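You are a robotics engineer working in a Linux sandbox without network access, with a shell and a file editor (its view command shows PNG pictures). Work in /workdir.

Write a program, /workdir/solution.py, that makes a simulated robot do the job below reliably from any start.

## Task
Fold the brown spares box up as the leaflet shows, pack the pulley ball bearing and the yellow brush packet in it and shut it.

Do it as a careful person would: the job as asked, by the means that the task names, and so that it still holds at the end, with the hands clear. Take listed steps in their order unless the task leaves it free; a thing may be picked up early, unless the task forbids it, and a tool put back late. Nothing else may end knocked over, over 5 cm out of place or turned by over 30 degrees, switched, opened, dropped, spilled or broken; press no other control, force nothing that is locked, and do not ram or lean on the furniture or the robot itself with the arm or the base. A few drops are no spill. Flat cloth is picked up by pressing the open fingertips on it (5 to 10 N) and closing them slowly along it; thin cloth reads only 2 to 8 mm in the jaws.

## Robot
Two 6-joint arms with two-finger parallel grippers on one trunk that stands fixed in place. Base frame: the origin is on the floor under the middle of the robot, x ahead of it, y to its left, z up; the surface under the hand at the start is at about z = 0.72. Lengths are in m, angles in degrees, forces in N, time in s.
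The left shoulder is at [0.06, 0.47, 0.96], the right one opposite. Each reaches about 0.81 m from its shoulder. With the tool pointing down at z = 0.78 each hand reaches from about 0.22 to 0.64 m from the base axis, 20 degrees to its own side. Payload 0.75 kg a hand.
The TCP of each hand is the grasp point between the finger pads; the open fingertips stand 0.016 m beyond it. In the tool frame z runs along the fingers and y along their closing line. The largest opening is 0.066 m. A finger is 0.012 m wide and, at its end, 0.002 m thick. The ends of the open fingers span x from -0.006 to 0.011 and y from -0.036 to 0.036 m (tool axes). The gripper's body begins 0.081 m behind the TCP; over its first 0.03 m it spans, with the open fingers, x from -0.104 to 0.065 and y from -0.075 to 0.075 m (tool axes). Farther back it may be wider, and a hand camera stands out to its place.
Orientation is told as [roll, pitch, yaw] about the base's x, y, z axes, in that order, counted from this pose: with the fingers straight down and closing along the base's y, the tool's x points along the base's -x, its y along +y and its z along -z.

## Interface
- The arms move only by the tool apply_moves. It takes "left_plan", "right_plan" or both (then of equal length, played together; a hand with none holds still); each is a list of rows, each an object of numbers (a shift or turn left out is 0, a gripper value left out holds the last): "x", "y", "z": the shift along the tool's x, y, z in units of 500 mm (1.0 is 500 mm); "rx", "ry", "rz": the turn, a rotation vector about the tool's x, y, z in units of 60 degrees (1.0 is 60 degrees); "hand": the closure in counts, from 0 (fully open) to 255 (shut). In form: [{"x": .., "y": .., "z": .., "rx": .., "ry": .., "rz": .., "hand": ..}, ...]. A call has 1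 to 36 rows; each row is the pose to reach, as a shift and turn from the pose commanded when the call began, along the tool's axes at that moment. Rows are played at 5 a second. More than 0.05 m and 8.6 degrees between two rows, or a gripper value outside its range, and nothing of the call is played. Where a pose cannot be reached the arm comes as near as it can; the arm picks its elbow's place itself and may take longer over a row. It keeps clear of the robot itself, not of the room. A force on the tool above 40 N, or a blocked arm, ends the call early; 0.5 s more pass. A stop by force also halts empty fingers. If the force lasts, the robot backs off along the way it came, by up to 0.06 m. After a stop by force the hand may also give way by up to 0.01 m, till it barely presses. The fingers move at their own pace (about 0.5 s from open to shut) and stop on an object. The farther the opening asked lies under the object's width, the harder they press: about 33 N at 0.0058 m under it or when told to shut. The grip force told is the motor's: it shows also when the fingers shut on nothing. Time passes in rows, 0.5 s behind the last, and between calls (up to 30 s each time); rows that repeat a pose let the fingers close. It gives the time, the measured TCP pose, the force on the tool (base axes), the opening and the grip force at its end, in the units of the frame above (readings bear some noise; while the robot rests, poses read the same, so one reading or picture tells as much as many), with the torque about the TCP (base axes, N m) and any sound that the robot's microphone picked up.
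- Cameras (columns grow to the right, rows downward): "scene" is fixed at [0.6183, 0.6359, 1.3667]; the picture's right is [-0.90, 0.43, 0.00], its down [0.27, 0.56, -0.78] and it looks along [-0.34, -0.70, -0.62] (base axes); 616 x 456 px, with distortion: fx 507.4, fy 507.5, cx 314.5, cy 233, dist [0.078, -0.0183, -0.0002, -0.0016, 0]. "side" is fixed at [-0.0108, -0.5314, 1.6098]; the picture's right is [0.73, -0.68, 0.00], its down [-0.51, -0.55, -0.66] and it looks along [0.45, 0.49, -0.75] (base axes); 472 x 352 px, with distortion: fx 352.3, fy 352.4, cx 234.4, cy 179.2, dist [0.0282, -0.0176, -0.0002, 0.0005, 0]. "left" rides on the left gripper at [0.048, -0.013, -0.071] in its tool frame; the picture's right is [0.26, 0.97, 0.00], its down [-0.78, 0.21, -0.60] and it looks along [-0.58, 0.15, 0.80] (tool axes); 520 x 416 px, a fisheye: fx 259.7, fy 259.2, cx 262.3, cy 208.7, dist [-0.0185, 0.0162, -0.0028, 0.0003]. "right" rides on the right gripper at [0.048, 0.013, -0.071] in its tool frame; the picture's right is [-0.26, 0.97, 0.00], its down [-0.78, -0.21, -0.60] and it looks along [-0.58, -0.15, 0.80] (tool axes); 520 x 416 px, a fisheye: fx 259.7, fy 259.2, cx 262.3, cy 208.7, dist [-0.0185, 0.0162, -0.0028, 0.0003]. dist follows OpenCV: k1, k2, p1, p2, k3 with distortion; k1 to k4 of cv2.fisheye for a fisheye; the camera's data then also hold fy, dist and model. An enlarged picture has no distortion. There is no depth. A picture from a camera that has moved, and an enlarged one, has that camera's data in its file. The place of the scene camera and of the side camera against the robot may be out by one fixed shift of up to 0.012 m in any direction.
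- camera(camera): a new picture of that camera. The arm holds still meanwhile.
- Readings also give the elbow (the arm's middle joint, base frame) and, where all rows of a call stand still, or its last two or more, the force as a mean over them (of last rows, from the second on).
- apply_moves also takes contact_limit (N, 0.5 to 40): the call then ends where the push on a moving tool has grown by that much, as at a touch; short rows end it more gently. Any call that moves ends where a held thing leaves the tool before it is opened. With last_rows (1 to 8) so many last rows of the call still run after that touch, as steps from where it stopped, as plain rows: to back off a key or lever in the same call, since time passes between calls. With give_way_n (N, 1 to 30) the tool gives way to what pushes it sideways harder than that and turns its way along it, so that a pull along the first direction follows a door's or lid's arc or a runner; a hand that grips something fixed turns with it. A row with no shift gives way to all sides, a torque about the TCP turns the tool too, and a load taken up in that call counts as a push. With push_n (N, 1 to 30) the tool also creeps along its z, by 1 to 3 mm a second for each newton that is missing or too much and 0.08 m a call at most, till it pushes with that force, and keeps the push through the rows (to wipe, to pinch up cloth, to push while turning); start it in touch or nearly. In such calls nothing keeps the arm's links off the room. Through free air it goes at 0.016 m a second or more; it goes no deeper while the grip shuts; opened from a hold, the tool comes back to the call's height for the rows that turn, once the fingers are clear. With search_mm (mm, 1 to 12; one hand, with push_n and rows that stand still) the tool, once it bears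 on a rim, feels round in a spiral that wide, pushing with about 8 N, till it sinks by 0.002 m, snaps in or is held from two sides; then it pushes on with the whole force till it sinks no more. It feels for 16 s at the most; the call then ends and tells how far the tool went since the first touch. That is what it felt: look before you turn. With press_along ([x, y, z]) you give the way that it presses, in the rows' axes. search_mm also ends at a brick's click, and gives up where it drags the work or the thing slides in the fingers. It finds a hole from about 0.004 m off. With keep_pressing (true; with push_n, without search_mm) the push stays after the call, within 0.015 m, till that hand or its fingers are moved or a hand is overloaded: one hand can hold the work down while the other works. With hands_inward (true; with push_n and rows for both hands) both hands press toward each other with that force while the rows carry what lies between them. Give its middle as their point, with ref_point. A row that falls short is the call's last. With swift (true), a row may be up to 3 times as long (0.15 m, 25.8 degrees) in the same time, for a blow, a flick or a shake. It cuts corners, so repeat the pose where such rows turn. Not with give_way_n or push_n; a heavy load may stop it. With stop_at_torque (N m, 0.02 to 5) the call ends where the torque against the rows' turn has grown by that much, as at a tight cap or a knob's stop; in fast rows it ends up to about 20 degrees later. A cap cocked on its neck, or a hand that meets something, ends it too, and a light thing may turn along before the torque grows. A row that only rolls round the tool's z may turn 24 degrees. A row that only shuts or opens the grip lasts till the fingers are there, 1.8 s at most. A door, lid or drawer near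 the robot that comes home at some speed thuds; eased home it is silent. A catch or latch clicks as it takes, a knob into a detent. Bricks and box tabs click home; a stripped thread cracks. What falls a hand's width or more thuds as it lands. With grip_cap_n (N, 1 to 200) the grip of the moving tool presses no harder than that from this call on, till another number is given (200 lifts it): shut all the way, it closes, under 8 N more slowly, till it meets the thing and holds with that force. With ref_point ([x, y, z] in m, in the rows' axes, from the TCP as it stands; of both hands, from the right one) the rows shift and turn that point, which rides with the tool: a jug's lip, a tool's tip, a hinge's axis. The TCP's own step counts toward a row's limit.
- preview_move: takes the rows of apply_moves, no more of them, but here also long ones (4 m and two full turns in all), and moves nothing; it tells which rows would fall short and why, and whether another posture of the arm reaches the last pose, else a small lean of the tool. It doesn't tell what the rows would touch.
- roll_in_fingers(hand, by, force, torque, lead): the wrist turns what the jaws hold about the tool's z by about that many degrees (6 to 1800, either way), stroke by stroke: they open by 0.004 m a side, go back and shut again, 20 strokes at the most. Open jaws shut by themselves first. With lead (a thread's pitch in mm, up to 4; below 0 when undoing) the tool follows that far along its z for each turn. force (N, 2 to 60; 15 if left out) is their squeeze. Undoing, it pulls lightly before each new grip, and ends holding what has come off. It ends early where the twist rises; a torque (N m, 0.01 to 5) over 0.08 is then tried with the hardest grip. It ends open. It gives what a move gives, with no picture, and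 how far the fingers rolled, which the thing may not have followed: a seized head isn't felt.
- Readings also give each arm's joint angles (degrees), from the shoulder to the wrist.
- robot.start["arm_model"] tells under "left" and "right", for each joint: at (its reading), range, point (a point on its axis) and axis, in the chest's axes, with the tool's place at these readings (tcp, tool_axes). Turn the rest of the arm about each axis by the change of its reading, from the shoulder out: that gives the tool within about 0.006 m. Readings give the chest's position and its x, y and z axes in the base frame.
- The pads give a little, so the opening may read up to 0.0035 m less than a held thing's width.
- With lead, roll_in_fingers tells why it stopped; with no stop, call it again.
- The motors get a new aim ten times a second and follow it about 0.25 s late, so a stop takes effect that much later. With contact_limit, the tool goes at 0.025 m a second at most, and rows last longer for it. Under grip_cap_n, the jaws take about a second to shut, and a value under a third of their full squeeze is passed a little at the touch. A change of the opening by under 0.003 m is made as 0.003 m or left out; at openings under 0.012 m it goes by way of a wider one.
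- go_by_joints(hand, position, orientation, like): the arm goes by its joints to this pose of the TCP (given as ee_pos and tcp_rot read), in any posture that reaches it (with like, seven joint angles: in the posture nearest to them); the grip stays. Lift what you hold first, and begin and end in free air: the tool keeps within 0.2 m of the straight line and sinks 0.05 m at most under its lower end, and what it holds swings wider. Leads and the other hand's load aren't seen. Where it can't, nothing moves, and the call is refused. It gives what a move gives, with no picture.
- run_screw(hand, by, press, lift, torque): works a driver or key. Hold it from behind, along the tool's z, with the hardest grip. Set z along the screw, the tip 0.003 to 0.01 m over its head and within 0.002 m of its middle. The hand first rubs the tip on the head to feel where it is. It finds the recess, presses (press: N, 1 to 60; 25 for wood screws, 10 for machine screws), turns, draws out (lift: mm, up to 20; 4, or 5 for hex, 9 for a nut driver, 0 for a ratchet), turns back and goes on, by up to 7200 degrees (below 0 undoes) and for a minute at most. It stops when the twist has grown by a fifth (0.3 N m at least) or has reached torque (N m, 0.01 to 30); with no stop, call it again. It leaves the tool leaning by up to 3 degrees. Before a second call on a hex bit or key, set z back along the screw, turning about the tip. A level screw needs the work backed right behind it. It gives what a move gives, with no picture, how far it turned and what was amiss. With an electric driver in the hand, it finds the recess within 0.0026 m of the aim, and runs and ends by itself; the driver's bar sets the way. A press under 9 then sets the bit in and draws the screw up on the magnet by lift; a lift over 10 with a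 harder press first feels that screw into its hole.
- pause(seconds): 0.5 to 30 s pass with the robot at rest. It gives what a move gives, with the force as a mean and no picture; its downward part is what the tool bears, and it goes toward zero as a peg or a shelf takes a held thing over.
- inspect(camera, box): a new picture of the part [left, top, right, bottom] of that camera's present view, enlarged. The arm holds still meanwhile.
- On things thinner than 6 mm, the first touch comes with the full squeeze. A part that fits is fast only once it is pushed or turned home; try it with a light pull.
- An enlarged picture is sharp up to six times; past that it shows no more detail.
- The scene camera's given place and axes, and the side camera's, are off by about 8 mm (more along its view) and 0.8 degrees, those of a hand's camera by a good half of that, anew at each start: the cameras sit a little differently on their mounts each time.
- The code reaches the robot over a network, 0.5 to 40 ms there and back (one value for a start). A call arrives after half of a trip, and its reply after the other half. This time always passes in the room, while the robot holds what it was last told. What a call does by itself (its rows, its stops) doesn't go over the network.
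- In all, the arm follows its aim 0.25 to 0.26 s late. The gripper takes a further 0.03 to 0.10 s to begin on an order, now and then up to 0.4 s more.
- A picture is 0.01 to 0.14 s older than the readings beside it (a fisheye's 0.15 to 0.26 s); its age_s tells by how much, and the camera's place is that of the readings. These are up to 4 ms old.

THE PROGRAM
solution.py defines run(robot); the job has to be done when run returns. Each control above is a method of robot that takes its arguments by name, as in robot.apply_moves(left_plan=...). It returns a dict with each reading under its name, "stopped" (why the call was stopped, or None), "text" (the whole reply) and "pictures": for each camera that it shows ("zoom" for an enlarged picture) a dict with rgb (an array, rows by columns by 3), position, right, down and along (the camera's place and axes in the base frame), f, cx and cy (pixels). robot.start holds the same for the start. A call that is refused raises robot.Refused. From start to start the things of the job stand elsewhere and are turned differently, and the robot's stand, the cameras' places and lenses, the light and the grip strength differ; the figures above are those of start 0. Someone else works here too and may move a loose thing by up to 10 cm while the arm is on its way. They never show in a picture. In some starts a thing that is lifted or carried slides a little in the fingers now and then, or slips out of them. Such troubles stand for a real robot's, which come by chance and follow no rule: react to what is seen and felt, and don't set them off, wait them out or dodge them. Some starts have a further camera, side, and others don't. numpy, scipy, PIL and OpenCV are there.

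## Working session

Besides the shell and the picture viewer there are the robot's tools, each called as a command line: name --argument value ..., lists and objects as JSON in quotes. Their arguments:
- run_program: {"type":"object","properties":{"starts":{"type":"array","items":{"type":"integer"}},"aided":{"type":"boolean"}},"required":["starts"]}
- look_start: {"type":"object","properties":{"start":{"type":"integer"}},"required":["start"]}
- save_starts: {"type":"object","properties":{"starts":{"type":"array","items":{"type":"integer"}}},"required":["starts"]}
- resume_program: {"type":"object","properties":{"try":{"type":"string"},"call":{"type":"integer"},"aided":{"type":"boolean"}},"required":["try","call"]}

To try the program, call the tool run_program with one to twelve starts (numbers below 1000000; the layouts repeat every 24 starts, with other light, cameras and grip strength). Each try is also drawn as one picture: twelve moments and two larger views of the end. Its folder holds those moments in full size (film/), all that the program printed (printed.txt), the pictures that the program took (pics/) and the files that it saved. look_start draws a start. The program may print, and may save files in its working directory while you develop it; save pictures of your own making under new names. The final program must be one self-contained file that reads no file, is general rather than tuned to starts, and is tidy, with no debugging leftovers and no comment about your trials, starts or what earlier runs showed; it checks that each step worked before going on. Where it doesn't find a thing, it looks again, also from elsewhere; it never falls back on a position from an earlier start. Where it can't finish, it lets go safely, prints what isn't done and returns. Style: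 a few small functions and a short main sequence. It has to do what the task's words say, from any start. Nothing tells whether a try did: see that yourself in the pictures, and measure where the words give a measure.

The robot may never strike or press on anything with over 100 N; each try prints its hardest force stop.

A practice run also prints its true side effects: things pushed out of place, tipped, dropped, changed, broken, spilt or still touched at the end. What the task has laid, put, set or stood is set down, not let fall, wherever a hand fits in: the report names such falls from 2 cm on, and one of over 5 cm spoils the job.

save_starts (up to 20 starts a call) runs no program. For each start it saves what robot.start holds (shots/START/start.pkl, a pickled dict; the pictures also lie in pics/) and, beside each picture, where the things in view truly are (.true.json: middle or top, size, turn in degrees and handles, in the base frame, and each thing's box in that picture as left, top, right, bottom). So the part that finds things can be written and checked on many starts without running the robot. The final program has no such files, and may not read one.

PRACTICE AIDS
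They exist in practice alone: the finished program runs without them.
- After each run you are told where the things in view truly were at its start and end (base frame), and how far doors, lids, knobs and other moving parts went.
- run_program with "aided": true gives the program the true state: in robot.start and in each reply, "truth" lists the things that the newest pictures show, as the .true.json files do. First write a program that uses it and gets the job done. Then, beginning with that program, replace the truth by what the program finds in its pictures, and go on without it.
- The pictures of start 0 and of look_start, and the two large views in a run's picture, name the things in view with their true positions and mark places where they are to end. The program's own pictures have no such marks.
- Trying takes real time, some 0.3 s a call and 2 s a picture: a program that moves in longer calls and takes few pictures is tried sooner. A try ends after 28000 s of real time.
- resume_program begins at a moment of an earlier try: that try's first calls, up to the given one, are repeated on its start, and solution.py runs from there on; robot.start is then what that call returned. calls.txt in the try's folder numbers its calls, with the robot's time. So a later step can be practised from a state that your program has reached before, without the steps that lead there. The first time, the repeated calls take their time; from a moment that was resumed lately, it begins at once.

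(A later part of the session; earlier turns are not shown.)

View /tmp/m.png

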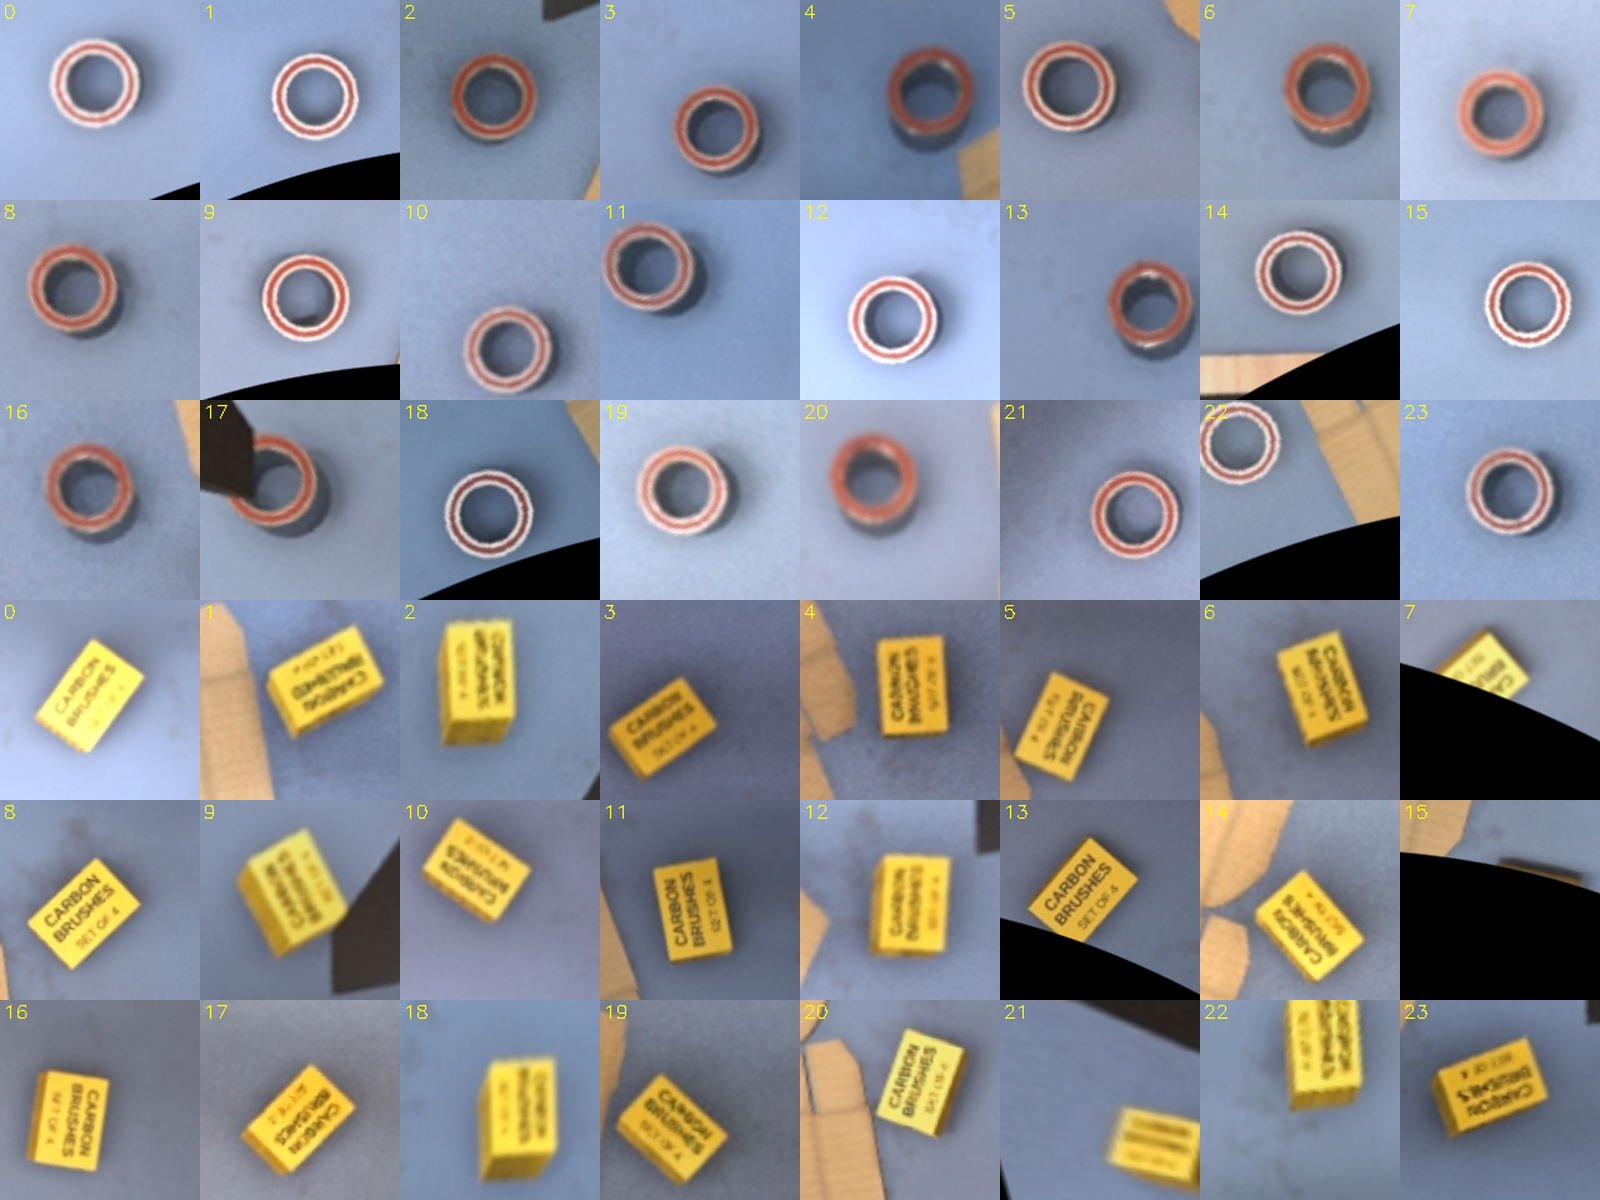

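```bash
cd /workdir && tail -n 30 dev/e7.py dev/e9.py dev/e10.py dev/e11.py; cat dev/scan.py | head -30; cat runs/028_start3/log.txt | cut -c1-170
```

```text
==> dev/e7.py <==
def arrive(h,goals): h.play({a:a.swing(a.posture(T)) for a,T in goals.items()})
def up(T,d): return nudged(T,np.r_[0,0,d,0,0,0])
def hold_pose(box,uv,towards,tilt=35,spin=90): return box@fingertip_at(np.array([*uv,3+7*np.sin(np.radians(tilt))]),leaning(towards,tilt,spin))
def press(h,Ts,f=15): h.play({a:a.line([up(T,8)])+a.line(up(T,-0.5),step=3)+a.line(up(T,-0.5),-f*Z,least=3) for a,T in Ts.items()})
def release(h,arms,d=60):
    h.play({a:(lambda T:a.line(T,least=2)+a.line(up(T,6),step=3)+a.line(up(T,d)))(a.goal) for a in arms})
def main(robot):
    h,m=resume(robot,13,'cal'); box=m['box']; L,R=h.arms
    for n in('pulley ball bearing','yellow brush packet'): print(robot.truth[n])
    fix=box@inv(truth_box(robot.truth)[0]); now=lambda: fix@truth_box(robot.truth)[0]
    # one hand, open jaws, upright
    R.jaws=66; T=now()@fingertip_at(np.array([0,0,3.]),leaning(0,0,0))
    arrive(h,{R:up(T,50)}); press(h,{R:T},8); robot.state(R,'pressed')
    T=nudged(T,np.r_[30,0,0,0,0,0]); h.move(R,T,-8*Z,step=5); robot.state(R,'x+30')
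    T=nudged(T,np.r_[0,-20,0,0,0,0]); h.move(R,T,-8*Z,step=5); robot.state(R,'y-20')
    T=nudged(T,np.r_[0,0,0,0,0,20]); h.move(R,T,-8*Z,turn=3); robot.state(R,'turn 20'); print(R.angles+R.offset-R.goal_q)
    release(h,[R]); robot.state(R,'free'); h.play({R:R.swing(PARK)})
    # two hands
    for goal in((370,0,25),(380,0,55),(380,0,90),(380,0,45),(360,0,0)):
        B=now(); G=on_table(*goal); L.jaws=R.jaws=0
        pts={R:np.array([-20,0,7.]),L:np.array([150,30,7.])}; Rs={R:leaning(-100,35,90),L:leaning(100,35,90)}
        at=lambda a,B: fingertip_at(apply(B,pts[a]),Rs[a])
        arrive(h,{a:up(at(a,B),30) for a in pts}); press(h,{a:at(a,B) for a in pts},7)
        d=gap(B,G); n=int(max(np.linalg.norm(d[:3])/8,abs(d[5])/3))+1
        h.play({a:sum((a.line(up(at(a,nudged(B,d*k/n)),-.5),-7*Z) for k in range(1,n+1)),[]) for a in pts})
        for a in pts: robot.state(a,str(goal))
        release(h,pts,30); print(xyh(now()))

==> dev/e9.py <==
def main(robot):
    job=TrueJob(robot,21,'ears'); h=job.hands; L,R=h.arms
    fold_panel(job,'front',R,(-61.5,0,180),82.5,(10,0),105,180,dwell=3); job.zoom(250); h.picture(R); job.mark('front'); assert job.angles['front']>20
    note=job.note
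    def n2(t,a): note(t,a); job.zoom(220) if t in('(-37, 42, -1, -5)','op 40','op 20','squeezed') else 0
    job.note=n2
    roll_wall(job,R,180); h.picture(R); arrive(h,{},{}); job.zoom(250); job.mark('rolled')

==> dev/e10.py <==
def main(robot):
    job=TrueJob(robot,21,'ears'); h=job.hands; L,R=h.arms
    s=Stroke(h,R,job.box@pose([-61.5,0,0],rot(Z,180)),180); held=pressing_pose(L,apply(job.box,[10,0,0])); w=82.5
    arrive(h,{L:up(held,60),R:s.at(w+20,70)},{L:0,R:50}); press(h,{L:held})
    def say(t):
        job.look(); F=panel_frames(job.angles)[list(PANELS).index('inner')]; e=apply(F,[-144,0,1.5]); e=np.array([-61.5-e[0],e[2]])
        print(t,s.tip().round(1),'rel',(s.tip()[[0,2]]-e).round(1),[job.angles[k] for k in('front','rim','inner')],np.round(robot.last['right_force']),R.drift[:3].round(1)); return s.tip()[0]-e[0]
    for push,tilt in ((8,40),(13,40),(8,15)):
        print('trial',push,tilt); s=Stroke(h,R,job.box@pose([-61.5,0,0],rot(Z,180)),180,tilt)
        s.go((w-8,20),(w-8,2),step=6); s.go((w-8,15),(w+5,10)); s.go((w+5,0),step=3); s.go((w,0,-push,0),least=6); say('push')
        for z in (2,4,6,7.5,9,10.5,12,14,16,19):
            s.go((np.sqrt(w*w-z*z),z,-push,1),least=2)
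            if say(z)<-5: break
        s.go((w+10,z+3),(w+14,25))
    s.go((w+20,70)); let_go(h,[L])

==> dev/e11.py <==
def main(robot):
    job=TrueJob(robot,21,'ears'); h=job.hands; L,R=h.arms
    frame=job.box@pose([-61.5,0,0],rot(Z,180))
    s=Stroke(h,R,frame,180,15); held=pressing_pose(L,apply(job.box,[10,0,0])); w=82.5
    arrive(h,{L:up(held,60),R:s.at(w+20,70)},{L:0,R:50}); press(h,{L:held})
    def say(t):
        job.look(); F=panel_frames(job.angles)[list(PANELS).index('inner')]; p=apply(inv(F)@inv(job.box)@frame,s.tip())-[-144,0,1.5]
        print(t,s.tip().round(1),'rel',p[[0,2]].round(1),[job.angles[k] for k in('front','rim','inner')],np.round(robot.last['right_force']))
    s.go((w+5,10)); s.go((w+5,0),step=3); s.go((w,0,-8,0),least=6); say('push')
    a0=0
    for a in (10,20,30,40,50,60,70):
        s.go(*[(39.1+arc(43.4,b)[0],arc(43.4,b)[1]+1,*np.add(arc(-8,b),arc(1.2,b+90))) for b in np.arange(a0+2.5,a+.1,2.5)]); a0=a; say(a)
    s.go((39+arc(55,a)[0],arc(55,a)[1]),least=3); s.go((w+14,arc(55,a)[1])); h.wait(.5); say('released')
    s=Stroke(h,R,frame,180,40); s.go((w+14,25)); s.go((w+5,7),step=5); s.go((w-9,7),step=4); say('under')
    s.push_over(w,105,3); say('over'); let_go(h,[L]); job.zoom(250); job.mark('front'); assert job.angles['front']>20
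    roll_wall(job,R,180); h.picture(R); arrive(h,{},{}); job.zoom(250); job.mark('rolled')
exec(open('/workdir/dev/dry.py').read())
import itertools
st=start(3); L,R=Arm(st,'left'),Arm(st,'right')
def run_path(arm,poses,op):
    q=arm.posture(poses[0]); out=[]
    if q is None: return None
    for T,op in zip(poses,np.broadcast_to(op,len(poses))):
        q,m=arm.solve(T,q)
        if m>1: return None
        p=arm.chain(q)[1]; c=cloud(arm,q,op); P=np.vstack(c)
        out.append((P,c[1],dict(leaf=leaflet(P[::2]),plat=platform(P),lim=2*margin(arm,q),q4=2*(abs(q[4])-8),reach=600-np.linalg.norm(p[4]-p[1]))))
    return out
def worst(out): return {k:min(o[2][k] for o in out) for k in out[0][2]}
def fold_options(B,ang,W,crease,w,holds,end=160,lean=25,op=50,steep=10,tilts=(25,32,40),heads=(-25,0,25)):
    H=L if W is R else R; frame=B@pose([*crease[:2],0],rot(Z,crease[2])); card=card_cloud(B,ang); res=[]; ws=[]
    for spin in(0,180):
        a,b=Stroke(None,W,frame,spin,steep),Stroke(None,W,frame,spin,lean,op)
        o=run_path(W,[a.at(w+20,70),a.at(w,0),a.at(*arc(w,60)),b.at(w+10,20),b.at(w-9,6),b.at(0,w-9),b.at(*arc(w-9,end)),b.at(w+20,70)],[50]*3+[op]*5)
        if o: ws.append((spin,o))
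    if not ws: return []
    for hold,tilt,dh in itertools.product(holds,tilts,heads):
        tw=(heading(frame)+180+dh+180)%360-180; T=pressing_pose(apply(B,[*hold,0]),tw,tilt); h=run_path(H,[up(T,60),T],0)
        if not h: continue
        hm=worst(h); hm['card']=1.5*dist(card,h[1][1])
        for spin,o in ws:
            m={k:min(v,worst(o).get(k,999)) for k,v in hm.items()}; tree=cKDTree(h[1][0][::2]); m['hands']=min(tree.query(x[0][::3])[0].min() for x in o[1:-1])
            res.append((min(m.values()),spin,hold,tilt,dh,{k:round(v) for k,v in m.items()}))
    return sorted(res,key=lambda r:-r[0])
push [83.2  0.2  1.3] rel [-0.7 -0.5] [0.0, 0.5, -0.0] [ -8. -22.  12.]
10 [82.6  0.5  7.1] rel [-0.3  0.4] [3.2, 0.7, 0.1] [ 4. -9. -9.]
20 [82.1  0.4 12.3] rel [-0.4 -0.2] [4.3, 3.8, 3.1] [ 6. -9. -8.]
30 [81.5  0.4 18.3] rel [-1.1 -0.4] [6.0, 6.4, 5.6] [  2. -10.  -8.]
40 [79.5  0.  22.4] rel [-0.5 -0. ] [6.1, 9.2, 8.4] [  0. -13.  -6.]
50 [78.   0.1 25.2] rel [-1.3 -0.9] [6.2, 11.6, 10.8] [  0. -12.  -6.]
60 [73.5  0.2 30.7] rel [-1.3 -1.4] [3.2, 22.8, 15.4] [ -4. -16.   2.]
70 [66.6  0.5 35.4] rel [-1.1 -1.6] [-0.2, 38.9, 15.8] [ -9. -21.  14.]
released [97.4 -0.4 51.8] rel [-27.3  31.6] [0.8, 14.2, 1.0] [ 8.  9. -6.]
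under [74.2  0.2  4.8] rel [ 8.  -7.3] [0.8, 14.2, 1.2] [-6. -4.  5.]
over [102.6  -1.1  68.7] rel [-34.4 -33. ] [38.6, 13.2, 1.7] [ 7.  5. -7.]
zoom front=39 rim=13 inner=2 LS=85 LFE=90 LBE=87 RS=86 RFE=90 RBE=90 [340.4  21.9  91.2]
MARK front call 189
#192 behind r err [-0.5  0.9 -0.7] F [ 1. -1.  4.] op 49.8 front=39 rim=13 inner=2 LS=85 LFE=89 LBE=87 RS=86 RFE=90 RBE=90 box (array([344.,  22.,  91.]), 0)
#193 (40, 58, -3, 0) r err [ 6.2 -1.1  7. ] F [-9.  5.  7.] op 49.4 front=48 rim=35 inner=11 LS=85 LFE=89 LBE=87 RS=86 RFE=90 RBE=90 box (array([344.,  22.,  91.]), 0)
#194 (15, 64, -4, 0) r err [8.6 3.9 3.1] F [-11.   6.   3.] op 49.8 front=79 rim=23 inner=6 LS=85 LFE=89 LBE=87 RS=86 RFE=90 RBE=90 box (array([344.,  22.,  91.]), 0)
#195 (-5, 66, -5, 0) r err [8.2 6.5 1.3] F [-14.   7.   3.] op 49.4 front=91 rim=29 inner=8 LS=85 LFE=91 LBE=87 RS=86 RFE=90 RBE=90 box (array([344.,  22.,  91.]), 0)
#196 (-20, 62, -4, -2) r err [5.3 4.7 0.2] F [-14.   7.   3.] op 49.2 front=91 rim=45 inner=13 LS=85 LFE=95 LBE=87 RS=86 RFE=95 RBE=90 box (array([344.,  21.,  91.]), 0)
#197 (-33, 52, -3, -4) r err [ 3.1  3.6 -1.5] F [-14.   7.   4.] op 49.4 front=91 rim=67 inner=13 LS=85 LFE=97 LBE=87 RS=86 RFE=95 RBE=90 box (array([344.,  21.,  91.]), 
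#198 (-37, 42, -1, -5) r err [ 1.6  2.6 -1.1] F [-7.  6.  7.] op 49.6 front=91 rim=80 inner=15 LS=87 LFE=98 LBE=87 RS=87 RFE=96 RBE=90 box (array([344.,  21.,  91.]), 0)
#199 (-36, 32, 0, -5) r err [ 0.6  3.2 -2.5] F [ 1. -0.  7.] op 49.8 front=91 rim=94 inner=16 LS=90 LFE=95 LBE=87 RS=90 RFE=95 RBE=90 box (array([344.,  21.,  91.]), 0)
#200 (-32, 22, 0, -4) r err [2.2 3.  0.2] F [3. 1. 8.] op 50.0 front=91 rim=98 inner=24 LS=91 LFE=94 LBE=87 RS=91 RFE=94 RBE=90 box (array([344.,  21.,  91.]), 0)
#201 op 40 r err [5.2 0.7 3.7] F [-9.  8.  5.] op 40.1 front=91 rim=98 inner=27 LS=91 LFE=93 LBE=87 RS=91 RFE=94 RBE=90 box (array([344.,  21.,  91.]), 0)
  * call 202 stopped stopped in row 4 (right hand): the held thing left the tool; the commanded pose is now the measured one
#203 op 30 r err [-2.2 -1.4  3.9] F [-2.  1. -2.] op 27.6 front=90 rim=98 inner=43 LS=91 LFE=92 LBE=87 RS=91 RFE=92 RBE=90 box (array([345.,  21.,  91.]), 0)
  * call 204 stopped stopped in row 3 (right hand): the held thing left the tool; the commanded pose is now the measured one
#205 op 20 r err [ 0.6 -5.5 10.5] F [-3.  2. -3.] op 17.3 front=88 rim=95 inner=62 back=2 LS=90 LFE=89 LBE=87 RS=90 RFE=89 RBE=90 box (array([348.,  24.,  92.]), 2)
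#206 op 10 r err [ 5.1 -5.1  9.7] F [ 15. -10.   1.] op 17.3 front=88 rim=95 inner=63 back=2 LS=90 LFE=89 LBE=87 RS=90 RFE=89 RBE=90 box (array([348.,  23.,  92.]), 2)
#207 squeezed r err [ 4.6 -4.8  9.7] F [ 13. -10.   1.] op 17.3 front=88 rim=94 inner=64 back=2 LS=90 LFE=89 LBE=87 RS=90 RFE=89 RBE=90 box (array([347.,  23.,  92.]), 2)
zoom front=52 rim=55 inner=34 LS=85 LFE=88 LBE=87 RS=87 RFE=89 RBE=90 [343.4  20.   92.2]
MARK rolled call 214
calls 214 real 127 cpu 2
```

```bash
cd /workdir && ls -la . src dev && cat build.sh show.sh
```

```text
.:
total 96
drwxr-xr-x  9 agent agent  4096 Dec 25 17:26 .
drwxr-xr-x 22 root  root   4096 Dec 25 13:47 ..
-rwxr-xr-x  1 agent agent   595 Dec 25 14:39 build.sh
drwxr-xr-x  2 agent agent  4096 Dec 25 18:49 dev
-rw-r--r--  1 agent agent   693 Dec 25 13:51 mont.py
drwxr-xr-x  2 agent agent  4096 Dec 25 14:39 old
drwxr-xr-x  2 agent agent  4096 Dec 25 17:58 pics
drwxr-xr-x 55 agent agent  4096 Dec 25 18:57 runs
drwxr-xr-x 26 agent agent  4096 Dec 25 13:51 shots
-rwxr-xr-x  1 agent agent   196 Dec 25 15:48 show.sh
-rw-r--r--  1 agent agent 40109 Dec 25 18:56 solution.py
drwxr-xr-x  2 agent agent  4096 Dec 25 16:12 src
drwxr-xr-x  3 agent agent  4096 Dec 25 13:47 start0

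dev:
total 496
drwxr-xr-x 2 agent agent   4096 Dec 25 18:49 .
drwxr-xr-x 9 agent agent   4096 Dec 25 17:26 ..
-rw-r--r-- 1 agent agent  89781 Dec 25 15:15 all.pkl
-rw-r--r-- 1 agent agent  15668 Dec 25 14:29 cal.pkl
-rw-r--r-- 1 agent agent   1709 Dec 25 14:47 clear.py
-rw-r--r-- 1 agent agent   1513 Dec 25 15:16 common.py
-rw-r--r-- 1 agent agent   4229 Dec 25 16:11 dbg.py
-rw-r--r-- 1 agent agent   2949 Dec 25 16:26 dry.py
-rw-r--r-- 1 agent agent   1083 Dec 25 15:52 e10.py
-rw-r--r-- 1 agent agent   1260 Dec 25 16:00 e11.py
-rw-r--r-- 1 agent agent   1566 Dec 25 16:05 e12.py
-rw-r--r-- 1 agent agent    532 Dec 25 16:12 e13.py
-rw-r--r-- 1 agent agent   1088 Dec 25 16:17 e14.py
-rw-r--r-- 1 agent agent   1334 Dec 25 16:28 e15.py
-rw-r--r-- 1 agent agent    419 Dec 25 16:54 e16.py
-rw-r--r-- 1 agent agent   1514 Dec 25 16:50 e17.py
-rw-r--r-- 1 agent agent   2979 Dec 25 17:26 e18.py
-rw-r--r-- 1 agent agent   1935 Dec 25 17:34 e19.py
-rw-r--r-- 1 agent agent   1367 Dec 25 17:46 e20.py
-rw-r--r-- 1 agent agent    856 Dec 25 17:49 e21.py
-rw-r--r-- 1 agent agent    252 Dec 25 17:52 e22.py
-rw-r--r-- 1 agent agent    476 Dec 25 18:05 e23.py
-rw-r--r-- 1 agent agent    133 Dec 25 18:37 e24.py
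-rw-r--r-- 1 agent agent   1687 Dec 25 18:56 e25.py
-rw-r--r-- 1 agent agent    628 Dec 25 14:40 e4.py
-rw-r--r-- 1 agent agent   2733 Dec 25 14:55 e5.py
-rw-r--r-- 1 agent agent   2617 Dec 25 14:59 e6.py
-rw-r--r-- 1 agent agent   1981 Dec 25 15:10 e7.py
-rw-r--r-- 1 agent agent    979 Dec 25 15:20 e8.py
-rw-r--r-- 1 agent agent    456 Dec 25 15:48 e9.py
-rw-r--r-- 1 agent agent   1651 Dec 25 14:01 kin0.pkl
-rw-r--r-- 1 agent agent   1471 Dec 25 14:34 layouts.py
-rw-r--r-- 1 agent agent   3554 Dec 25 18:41 lid.py
-rw-r--r-- 1 agent agent 260605 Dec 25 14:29 obs5.pkl
-rw-r--r-- 1 agent agent   1801 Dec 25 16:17 off.py
-rw-r--r-- 1 agent agent   1729 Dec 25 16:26 scan.py

src:
total 48
drwxr-xr-x 2 agent agent  4096 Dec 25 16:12 .
drwxr-xr-x 9 agent agent  4096 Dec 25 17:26 ..
-rw-r--r-- 1 agent agent  2435 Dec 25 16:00 a_geom.py
-rw-r--r-- 1 agent agent 10750 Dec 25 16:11 b_arm.py
-rw-r--r-- 1 agent agent 10145 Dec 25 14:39 c_vision.py
-rw-r--r-- 1 agent agent  8931 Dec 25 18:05 d_skills.py
#!/bin/bash
# usage: build.sh exp.py  (experiment build: src/[a-y]* + dev/dbg.py + exp)
cd /workdir; cat src/[a-y]*.py dev/dbg.py "$@" > solution.py
cat >> solution.py <<'F'
def run(robot):
    with open('log.txt','w') as f, contextlib.redirect_stdout(f):
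        spy=Spy(robot); spy.first=robot.start; t0=time.time()
        try: main(spy)
        except Exception: traceback.print_exc(file=f)
        print('calls',spy.n,'real',round(time.time()-t0),'cpu',round(time.process_time()))
        pickle.dump(dict(log=spy.log,pics=spy.pics,start=spy.first,marks=spy.marks),open('data.pkl','wb'))
F
#!/bin/bash
# last run's log (angles that are not of interest can be cut with $1)
cd /workdir; r=$(ls -d runs/* | tail -1); sed -E "s/box \(array//; s/ +/ /g; s/(${1:-XX})=[-0-9]* //g" $r/log.txt
```

```bash
cd /workdir && cat src/a_geom.py src/b_arm.py
```

```text
"""Fold the spares box as the leaflet shows, pack the bearing and the packet, shut the lid.

Lengths are in mm, angles in degrees, forces in N; poses are 4x4 matrices.
The box frame has its origin on the table under the middle of the floor panel,
x towards the lid and y to the left.
"""
import re

import cv2
import numpy as np
from scipy.ndimage import gaussian_filter1d, maximum_filter1d
from scipy.optimize import least_squares
from scipy.spatial.transform import Rotation

X, Y, Z = np.eye(3)
DOWN = np.diag([-1.0, 1.0, -1.0])
TABLE = 720.0


class Trouble(Exception):
    """A step did not go as planned."""


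# ---------------------------------------------------------------- geometry

def unit(v):
    return np.asarray(v, float) / np.linalg.norm(v)


def rot(axis, angle=1.0):
    return cv2.Rodrigues(np.asarray(axis, float) * np.radians(angle))[0]


def rotvec(R):
    return np.degrees(Rotation.from_matrix(R).as_rotvec())


def pose(position=(0, 0, 0), R=np.eye(3)):
    T = np.eye(4)
    T[:3, :3], T[:3, 3] = R, position
    return T


def inv(T):
    return pose(-T[:3, :3].T @ T[:3, 3], T[:3, :3].T)


def apply(T, points):
    return np.asarray(points, float) @ T[:3, :3].T + T[:3, 3]


def about(point, axis, angle):
    R = rot(axis, angle)
    return pose(point - R @ point, R)


def nudged(T, d):
    """T shifted by d[:3] and turned about its own origin by the rotation vector d[3:]."""
    return pose(T[:3, 3] + d[:3], rot(d[3:]) @ T[:3, :3])


def gap(A, B):
    """The nudge that takes A to B."""
    return np.r_[B[:3, 3] - A[:3, 3], rotvec(B[:3, :3] @ A[:3, :3].T)]


def between(A, B, count):
    return [nudged(A, gap(A, B) * share) for share in np.linspace(0, 1, count)]


def up(T, height):
    return nudged(T, np.r_[0, 0, height, 0, 0, 0])


def heading(T):
    return np.degrees(np.arctan2(T[1, 0], T[0, 0]))


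def on_table(x, y, heading):
    return pose([x, y, TABLE], rot(Z, heading))


def from_axes(position_m, axes):
    U, _, V = np.linalg.svd(np.array(axes).T)
    return pose(1000 * np.array(position_m), U @ V)


def leaning(towards, tilt, spin=0):
    """Tool orientation with the hand leaning by tilt towards a heading.

    With spin 0 or 180 the jaws close along that heading, with 90 or -90 across it."""
    return rot(Z, towards) @ rot(Y, tilt) @ rot(Z, spin - 90) @ DOWN


def arc(radius, angle):
    return radius * np.cos(np.radians(angle)), radius * np.sin(np.radians(angle))


# ---------------------------------------------------------------- arms

JOINTS = [0, 1, 3, 4, 5, 6]                           # the third reading is a dummy
STIFFNESS = np.array([45, 265, 227, 50, 90, 10.0])    # N m / rad
FRICTION = np.array([0.15, 0.82, 0.44, 0.15, 0.22, 0.18])  # lag of a moving joint, degrees
SAG = np.array([0, 2.3, 1.85, 0, 0, 0]) / 1000        # degrees per mm of lever to the wrist
SINK = np.array([0, 0.55, 0.05, 0, 0, 0])             # how far the joints sink after a stop
WIDE = 66.0
FINGERTIP = np.array([2.0, 0, 16])
HAND_CORNERS = np.array([(x, y, z) for xs, ys, zs in (((-22, 22), (-75, 75), (-111, -81)),
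                                                      ((-122, 65), (-25, 25), (-150, -90)))
                         for x in xs for y in ys for z in zs])
PLATFORM = 190, 835                                   # front and top of the robot's own deck
NO_FORCE = np.zeros(3)
PARK = np.array([25, -5, 110, 0, 75, 0.0])


class Arm:
    """One arm: its kinematics, its calibration and what it was last told."""

    def __init__(self, start, name):
        model = start["arm_model"][name]
        chest = from_axes(start["chest position"], start["chest axes"])
        self.name, self.side = name, 1 if name == "left" else -1
        self.zero = np.array(model["at"])[JOINTS]
        self.limits = np.array(model["range"])[JOINTS].T
        self.points = apply(chest, 1000 * np.array(model["point"])[JOINTS])
        self.axes = [chest[:3, :3] @ unit(model["axis"][j]) for j in JOINTS]
        self.tool = chest @ from_axes(model["tcp"], model["tool_axes"])
        self.offset = np.zeros(6)      # true joint angles less their readings
        self.mount = np.eye(4)         # true camera pose in the frame of the reported one
        self.unsure = True             # of the pose that the motors hold
        self.read(start)
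        self.camera = inv(self.reported) @ camera_pose(start["pictures"][name])
        self.reset(self.reported)

    def chain(self, q):
        """Tool pose, and point and axis of each joint, at the angles q."""
        T, points, axes = np.eye(4), [], []
        for point, axis, turn in zip(self.points, self.axes, q - self.zero):
            points.append(apply(T, point))
            axes.append(T[:3, :3] @ axis)
            T = T @ about(point, axis, turn)
        return T @ self.tool, np.array(points), np.array(axes)

    def forward(self, q):
        return self.chain(np.asarray(q, float))[0]

    def solve(self, T, q):
        """Joint angles for the pose T, found from the guess q, and the miss in mm."""
        weight = np.array([1, 1, 1, 3.5, 3.5, 3.5])
        for _ in range(50):
            F, points, axes = self.chain(q)
            miss = gap(F, T) * weight
            if np.linalg.norm(miss) < 0.02:
                break
            J = np.c_[np.radians(np.cross(axes, F[:3, 3] - points)), axes] * weight
            step = np.linalg.solve(J @ J.T + 0.003 * np.eye(6), J @ miss)
            q = np.clip(q + step * min(1, 20 / np.abs(step).max()), *self.limits)
        return q, np.linalg.norm(miss)

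    def posture(self, T):
        """The least twisted joint angles that reach T, or None."""
        found = [self.solve(T, np.array([50.0, 35, 85, roll, pitch, spin]))
                 for roll, pitch in ((0, 45), (80, 45), (-80, 45), (0, -45)) for spin in (-90, 90)]
        found = [q for q, miss in found if miss < 0.5]
        return min(found, key=lambda q: 1.3 * abs(q[3]) + 0.3 * abs(q[5]) + 60 * (q[4] < 0), default=None)

    def ease(self, poses):
        """The least margin, in about degrees, that the arm keeps on its way through the poses."""
        q, margins = self.posture(poses[0]), []
        for T in poses if q is not None else ():
            q, miss = self.solve(T, q)
            x, _, z = apply(T, HAND_CORNERS).T
            deck = np.maximum(x - PLATFORM[0], z - PLATFORM[1]).min()
            margins += [*(q - self.limits[0]), *(self.limits[1] - q), abs(q[4]) - 10, (q[2] - 40) / 2,
                        deck / 2, 50 - 50 * miss]
        return min(margins, default=-999)

    def read(self, reply):
        R = Rotation.from_euler("xyz", reply[self.name + "_tcp_rot"], degrees=True).as_matrix()
        self.reported = pose(1000 * np.array(reply[self.name + "_ee_pos"]), R @ DOWN)
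        self.angles = np.array(reply[self.name + "_joint angles"])[JOINTS]
        self.opening = 1000 * reply[self.name + "_opening"]

    @property
    def pose(self):
        """Where the tool truly is."""
        return self.forward(self.angles + self.offset)

    def reset(self, sent):
        """Start planning afresh from the readings; sent is the pose that the motors hold."""
        self.sent, self.goal_q, self.goal = sent, self.angles + self.offset, self.pose
        self.drift, self.force, self.jaws = np.zeros(6), NO_FORCE, self.opening

    def command(self, q, force):
        """The pose to send so that the soft joints come to q while the fingertips exert force."""
        self.drift = np.clip(self.drift + (q - self.goal_q) / 0.12, -1, 1)
        self.goal_q, self.force = q, force
        self.goal, points, axes = self.chain(q)
        torque = np.cross(axes, apply(self.goal, FINGERTIP) - points) @ force / 1000
        sag = SAG * (np.cross(axes, points[4] - points) @ -Z)
        give = np.degrees(torque / STIFFNESS) + FRICTION * self.drift - sag
        return self.forward(q - self.offset + give)

    def line(self, targets, force=NO_FORCE, step=20, turn=6, least=1):
        """Commands for straight moves through the targets, with the force ramped over the first."""
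        commands = []
        for target in np.reshape(targets, (-1, 4, 4)):
            begin, force_before = self.goal, self.force
            d = gap(begin, target)
            n = int(max(least, np.ceil(np.linalg.norm(d[:3]) / step), np.ceil(np.linalg.norm(d[3:]) / turn)))
            for share in np.arange(1, n + 1) / n:
                q, miss = self.solve(nudged(begin, d * share), self.goal_q)
                if miss > 4:
                    raise Trouble(f"the {self.name} arm cannot reach {target[:3, 3].round()}")
                commands.append(self.command(q, force_before + (force - force_before) * share))
        return commands

    def swing(self, q):
        """Commands for a move through free air, straight in the joints."""
        if q is None:
            raise Trouble(f"the {self.name} arm cannot reach its place")
        begin, share = self.goal_q, np.linspace(0, 1, 9)
        path = [self.forward(begin + (q - begin) * s) for s in share]
        steps = np.array([gap(a, b) for a, b in zip(path, path[1:])]).reshape(-1, 2, 3)
        n = int(1 + max(8 * (np.linalg.norm(steps, axis=2) / [30, 6.5]).max(), np.abs(q - begin).max() / 10))
        return [self.command(begin + (q - begin) * (i + 1) / n, NO_FORCE) for i in range(n)]


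def short_steps(begin, poses):
    """The poses, with more put in between wherever one row could not make the step."""
    rows = []
    for a, b in zip([begin, *poses], poses):
        d = gap(a, b)
        rows += between(a, b, 2 + int(max(np.linalg.norm(d[:3]) / 45, np.linalg.norm(d[3:]) / 8.3)))[1:]
    return rows


class Hands:
    """The two arms and the calls that move them."""

    def __init__(self, robot):
        self.robot, self.clicks = robot, 0
        self.left, self.right = self.arms = Arm(robot.start, "left"), Arm(robot.start, "right")

    def other(self, arm):
        return self.left if arm is self.right else self.right

    def wait(self, seconds):
        if seconds:
            self.take(self.robot.pause(seconds=seconds))

    def take(self, reply):
        self.clicks += (reply.get("heard") or "").count("click")
        for arm in self.arms:
            arm.read(reply)
        return reply

    def jump(self, arm, q):
        """Go to the joint angles q with the robot's own planner; this also fixes the commanded pose."""
        T = arm.forward(q - arm.offset)
        rpy = Rotation.from_matrix(T[:3, :3] @ DOWN).as_euler("xyz", degrees=True)
        self.take(self.robot.go_by_joints(hand=arm.name, position=(T[:3, 3] / 1000).tolist(),
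                                          orientation=rpy.tolist(), like=np.insert(q, 2, 0).tolist()))
        arm.reset(T)
        arm.unsure = False

    def play(self, commands, **options):
        """Play lists of commanded poses, given per arm, together."""
        while any(commands.values()):
            commands = {arm: short_steps(arm.sent, poses or [arm.sent]) for arm, poses in commands.items()}
            count, plans = min(36, max(map(len, commands.values()))), {}
            for arm, poses in commands.items():
                poses += poses[-1:] * (count - len(poses))
                steps = [gap(np.eye(4), inv(arm.sent) @ T) / [500, 500, 500, 60, 60, 60] for T in poses[:count]]
                closure = float(np.clip(255 * (1 - arm.jaws / WIDE), 0, 255))
                plans[arm.name + "_plan"] = [dict(zip(("x", "y", "z", "rx", "ry", "rz"), s.tolist()), hand=closure)
                                             for s in steps]
                arm.sent = poses[count - 1]
            stopped = self.take(self.robot.apply_moves(**plans, **options))["stopped"]
            if stopped:
                count = int(re.search(r"row (\d+)|$", stopped)[1] or count) - 1
                for arm in self.arms:
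                    commands.setdefault(arm, [arm.sent] * (count + 1))
                    arm.sent, arm.unsure = arm.forward(arm.angles - SINK), True
                if "left the tool" not in stopped:      # card giving way between the jaws is no trouble
                    for arm in self.arms:
                        arm.reset(arm.sent)
                    raise Trouble(stopped)
            commands = {arm: poses[count:] for arm, poses in commands.items()}

    def move(self, arm, targets, force=NO_FORCE, **pace):
        return self.play({arm: arm.line(targets, np.asarray(force, float), **pace)})

    def grip(self, arm, opening, cap=200):
        arm.jaws = opening
        self.play({arm: [arm.sent] * 4}, grip_cap_n=cap)
        return arm.opening

    def picture(self, arm):
        """A picture from the hand's camera and the true pose of that camera."""
        self.wait(0.5)
        picture = self.robot.camera(camera=arm.name)["pictures"][arm.name]
        q = arm.solve(camera_pose(picture) @ inv(arm.camera), arm.angles)[0]
        return dict(picture, q=q, pose=arm.forward(q + arm.offset) @ arm.camera @ arm.mount)


def fingertip_at(point, R, finger=0, opening=0):
    """Tool pose that puts a fingertip at point; finger is +1 or -1 for one jaw, 0 for the middle."""
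    return pose(point - R @ (FINGERTIP + finger * opening / 2 * Y), R)
```

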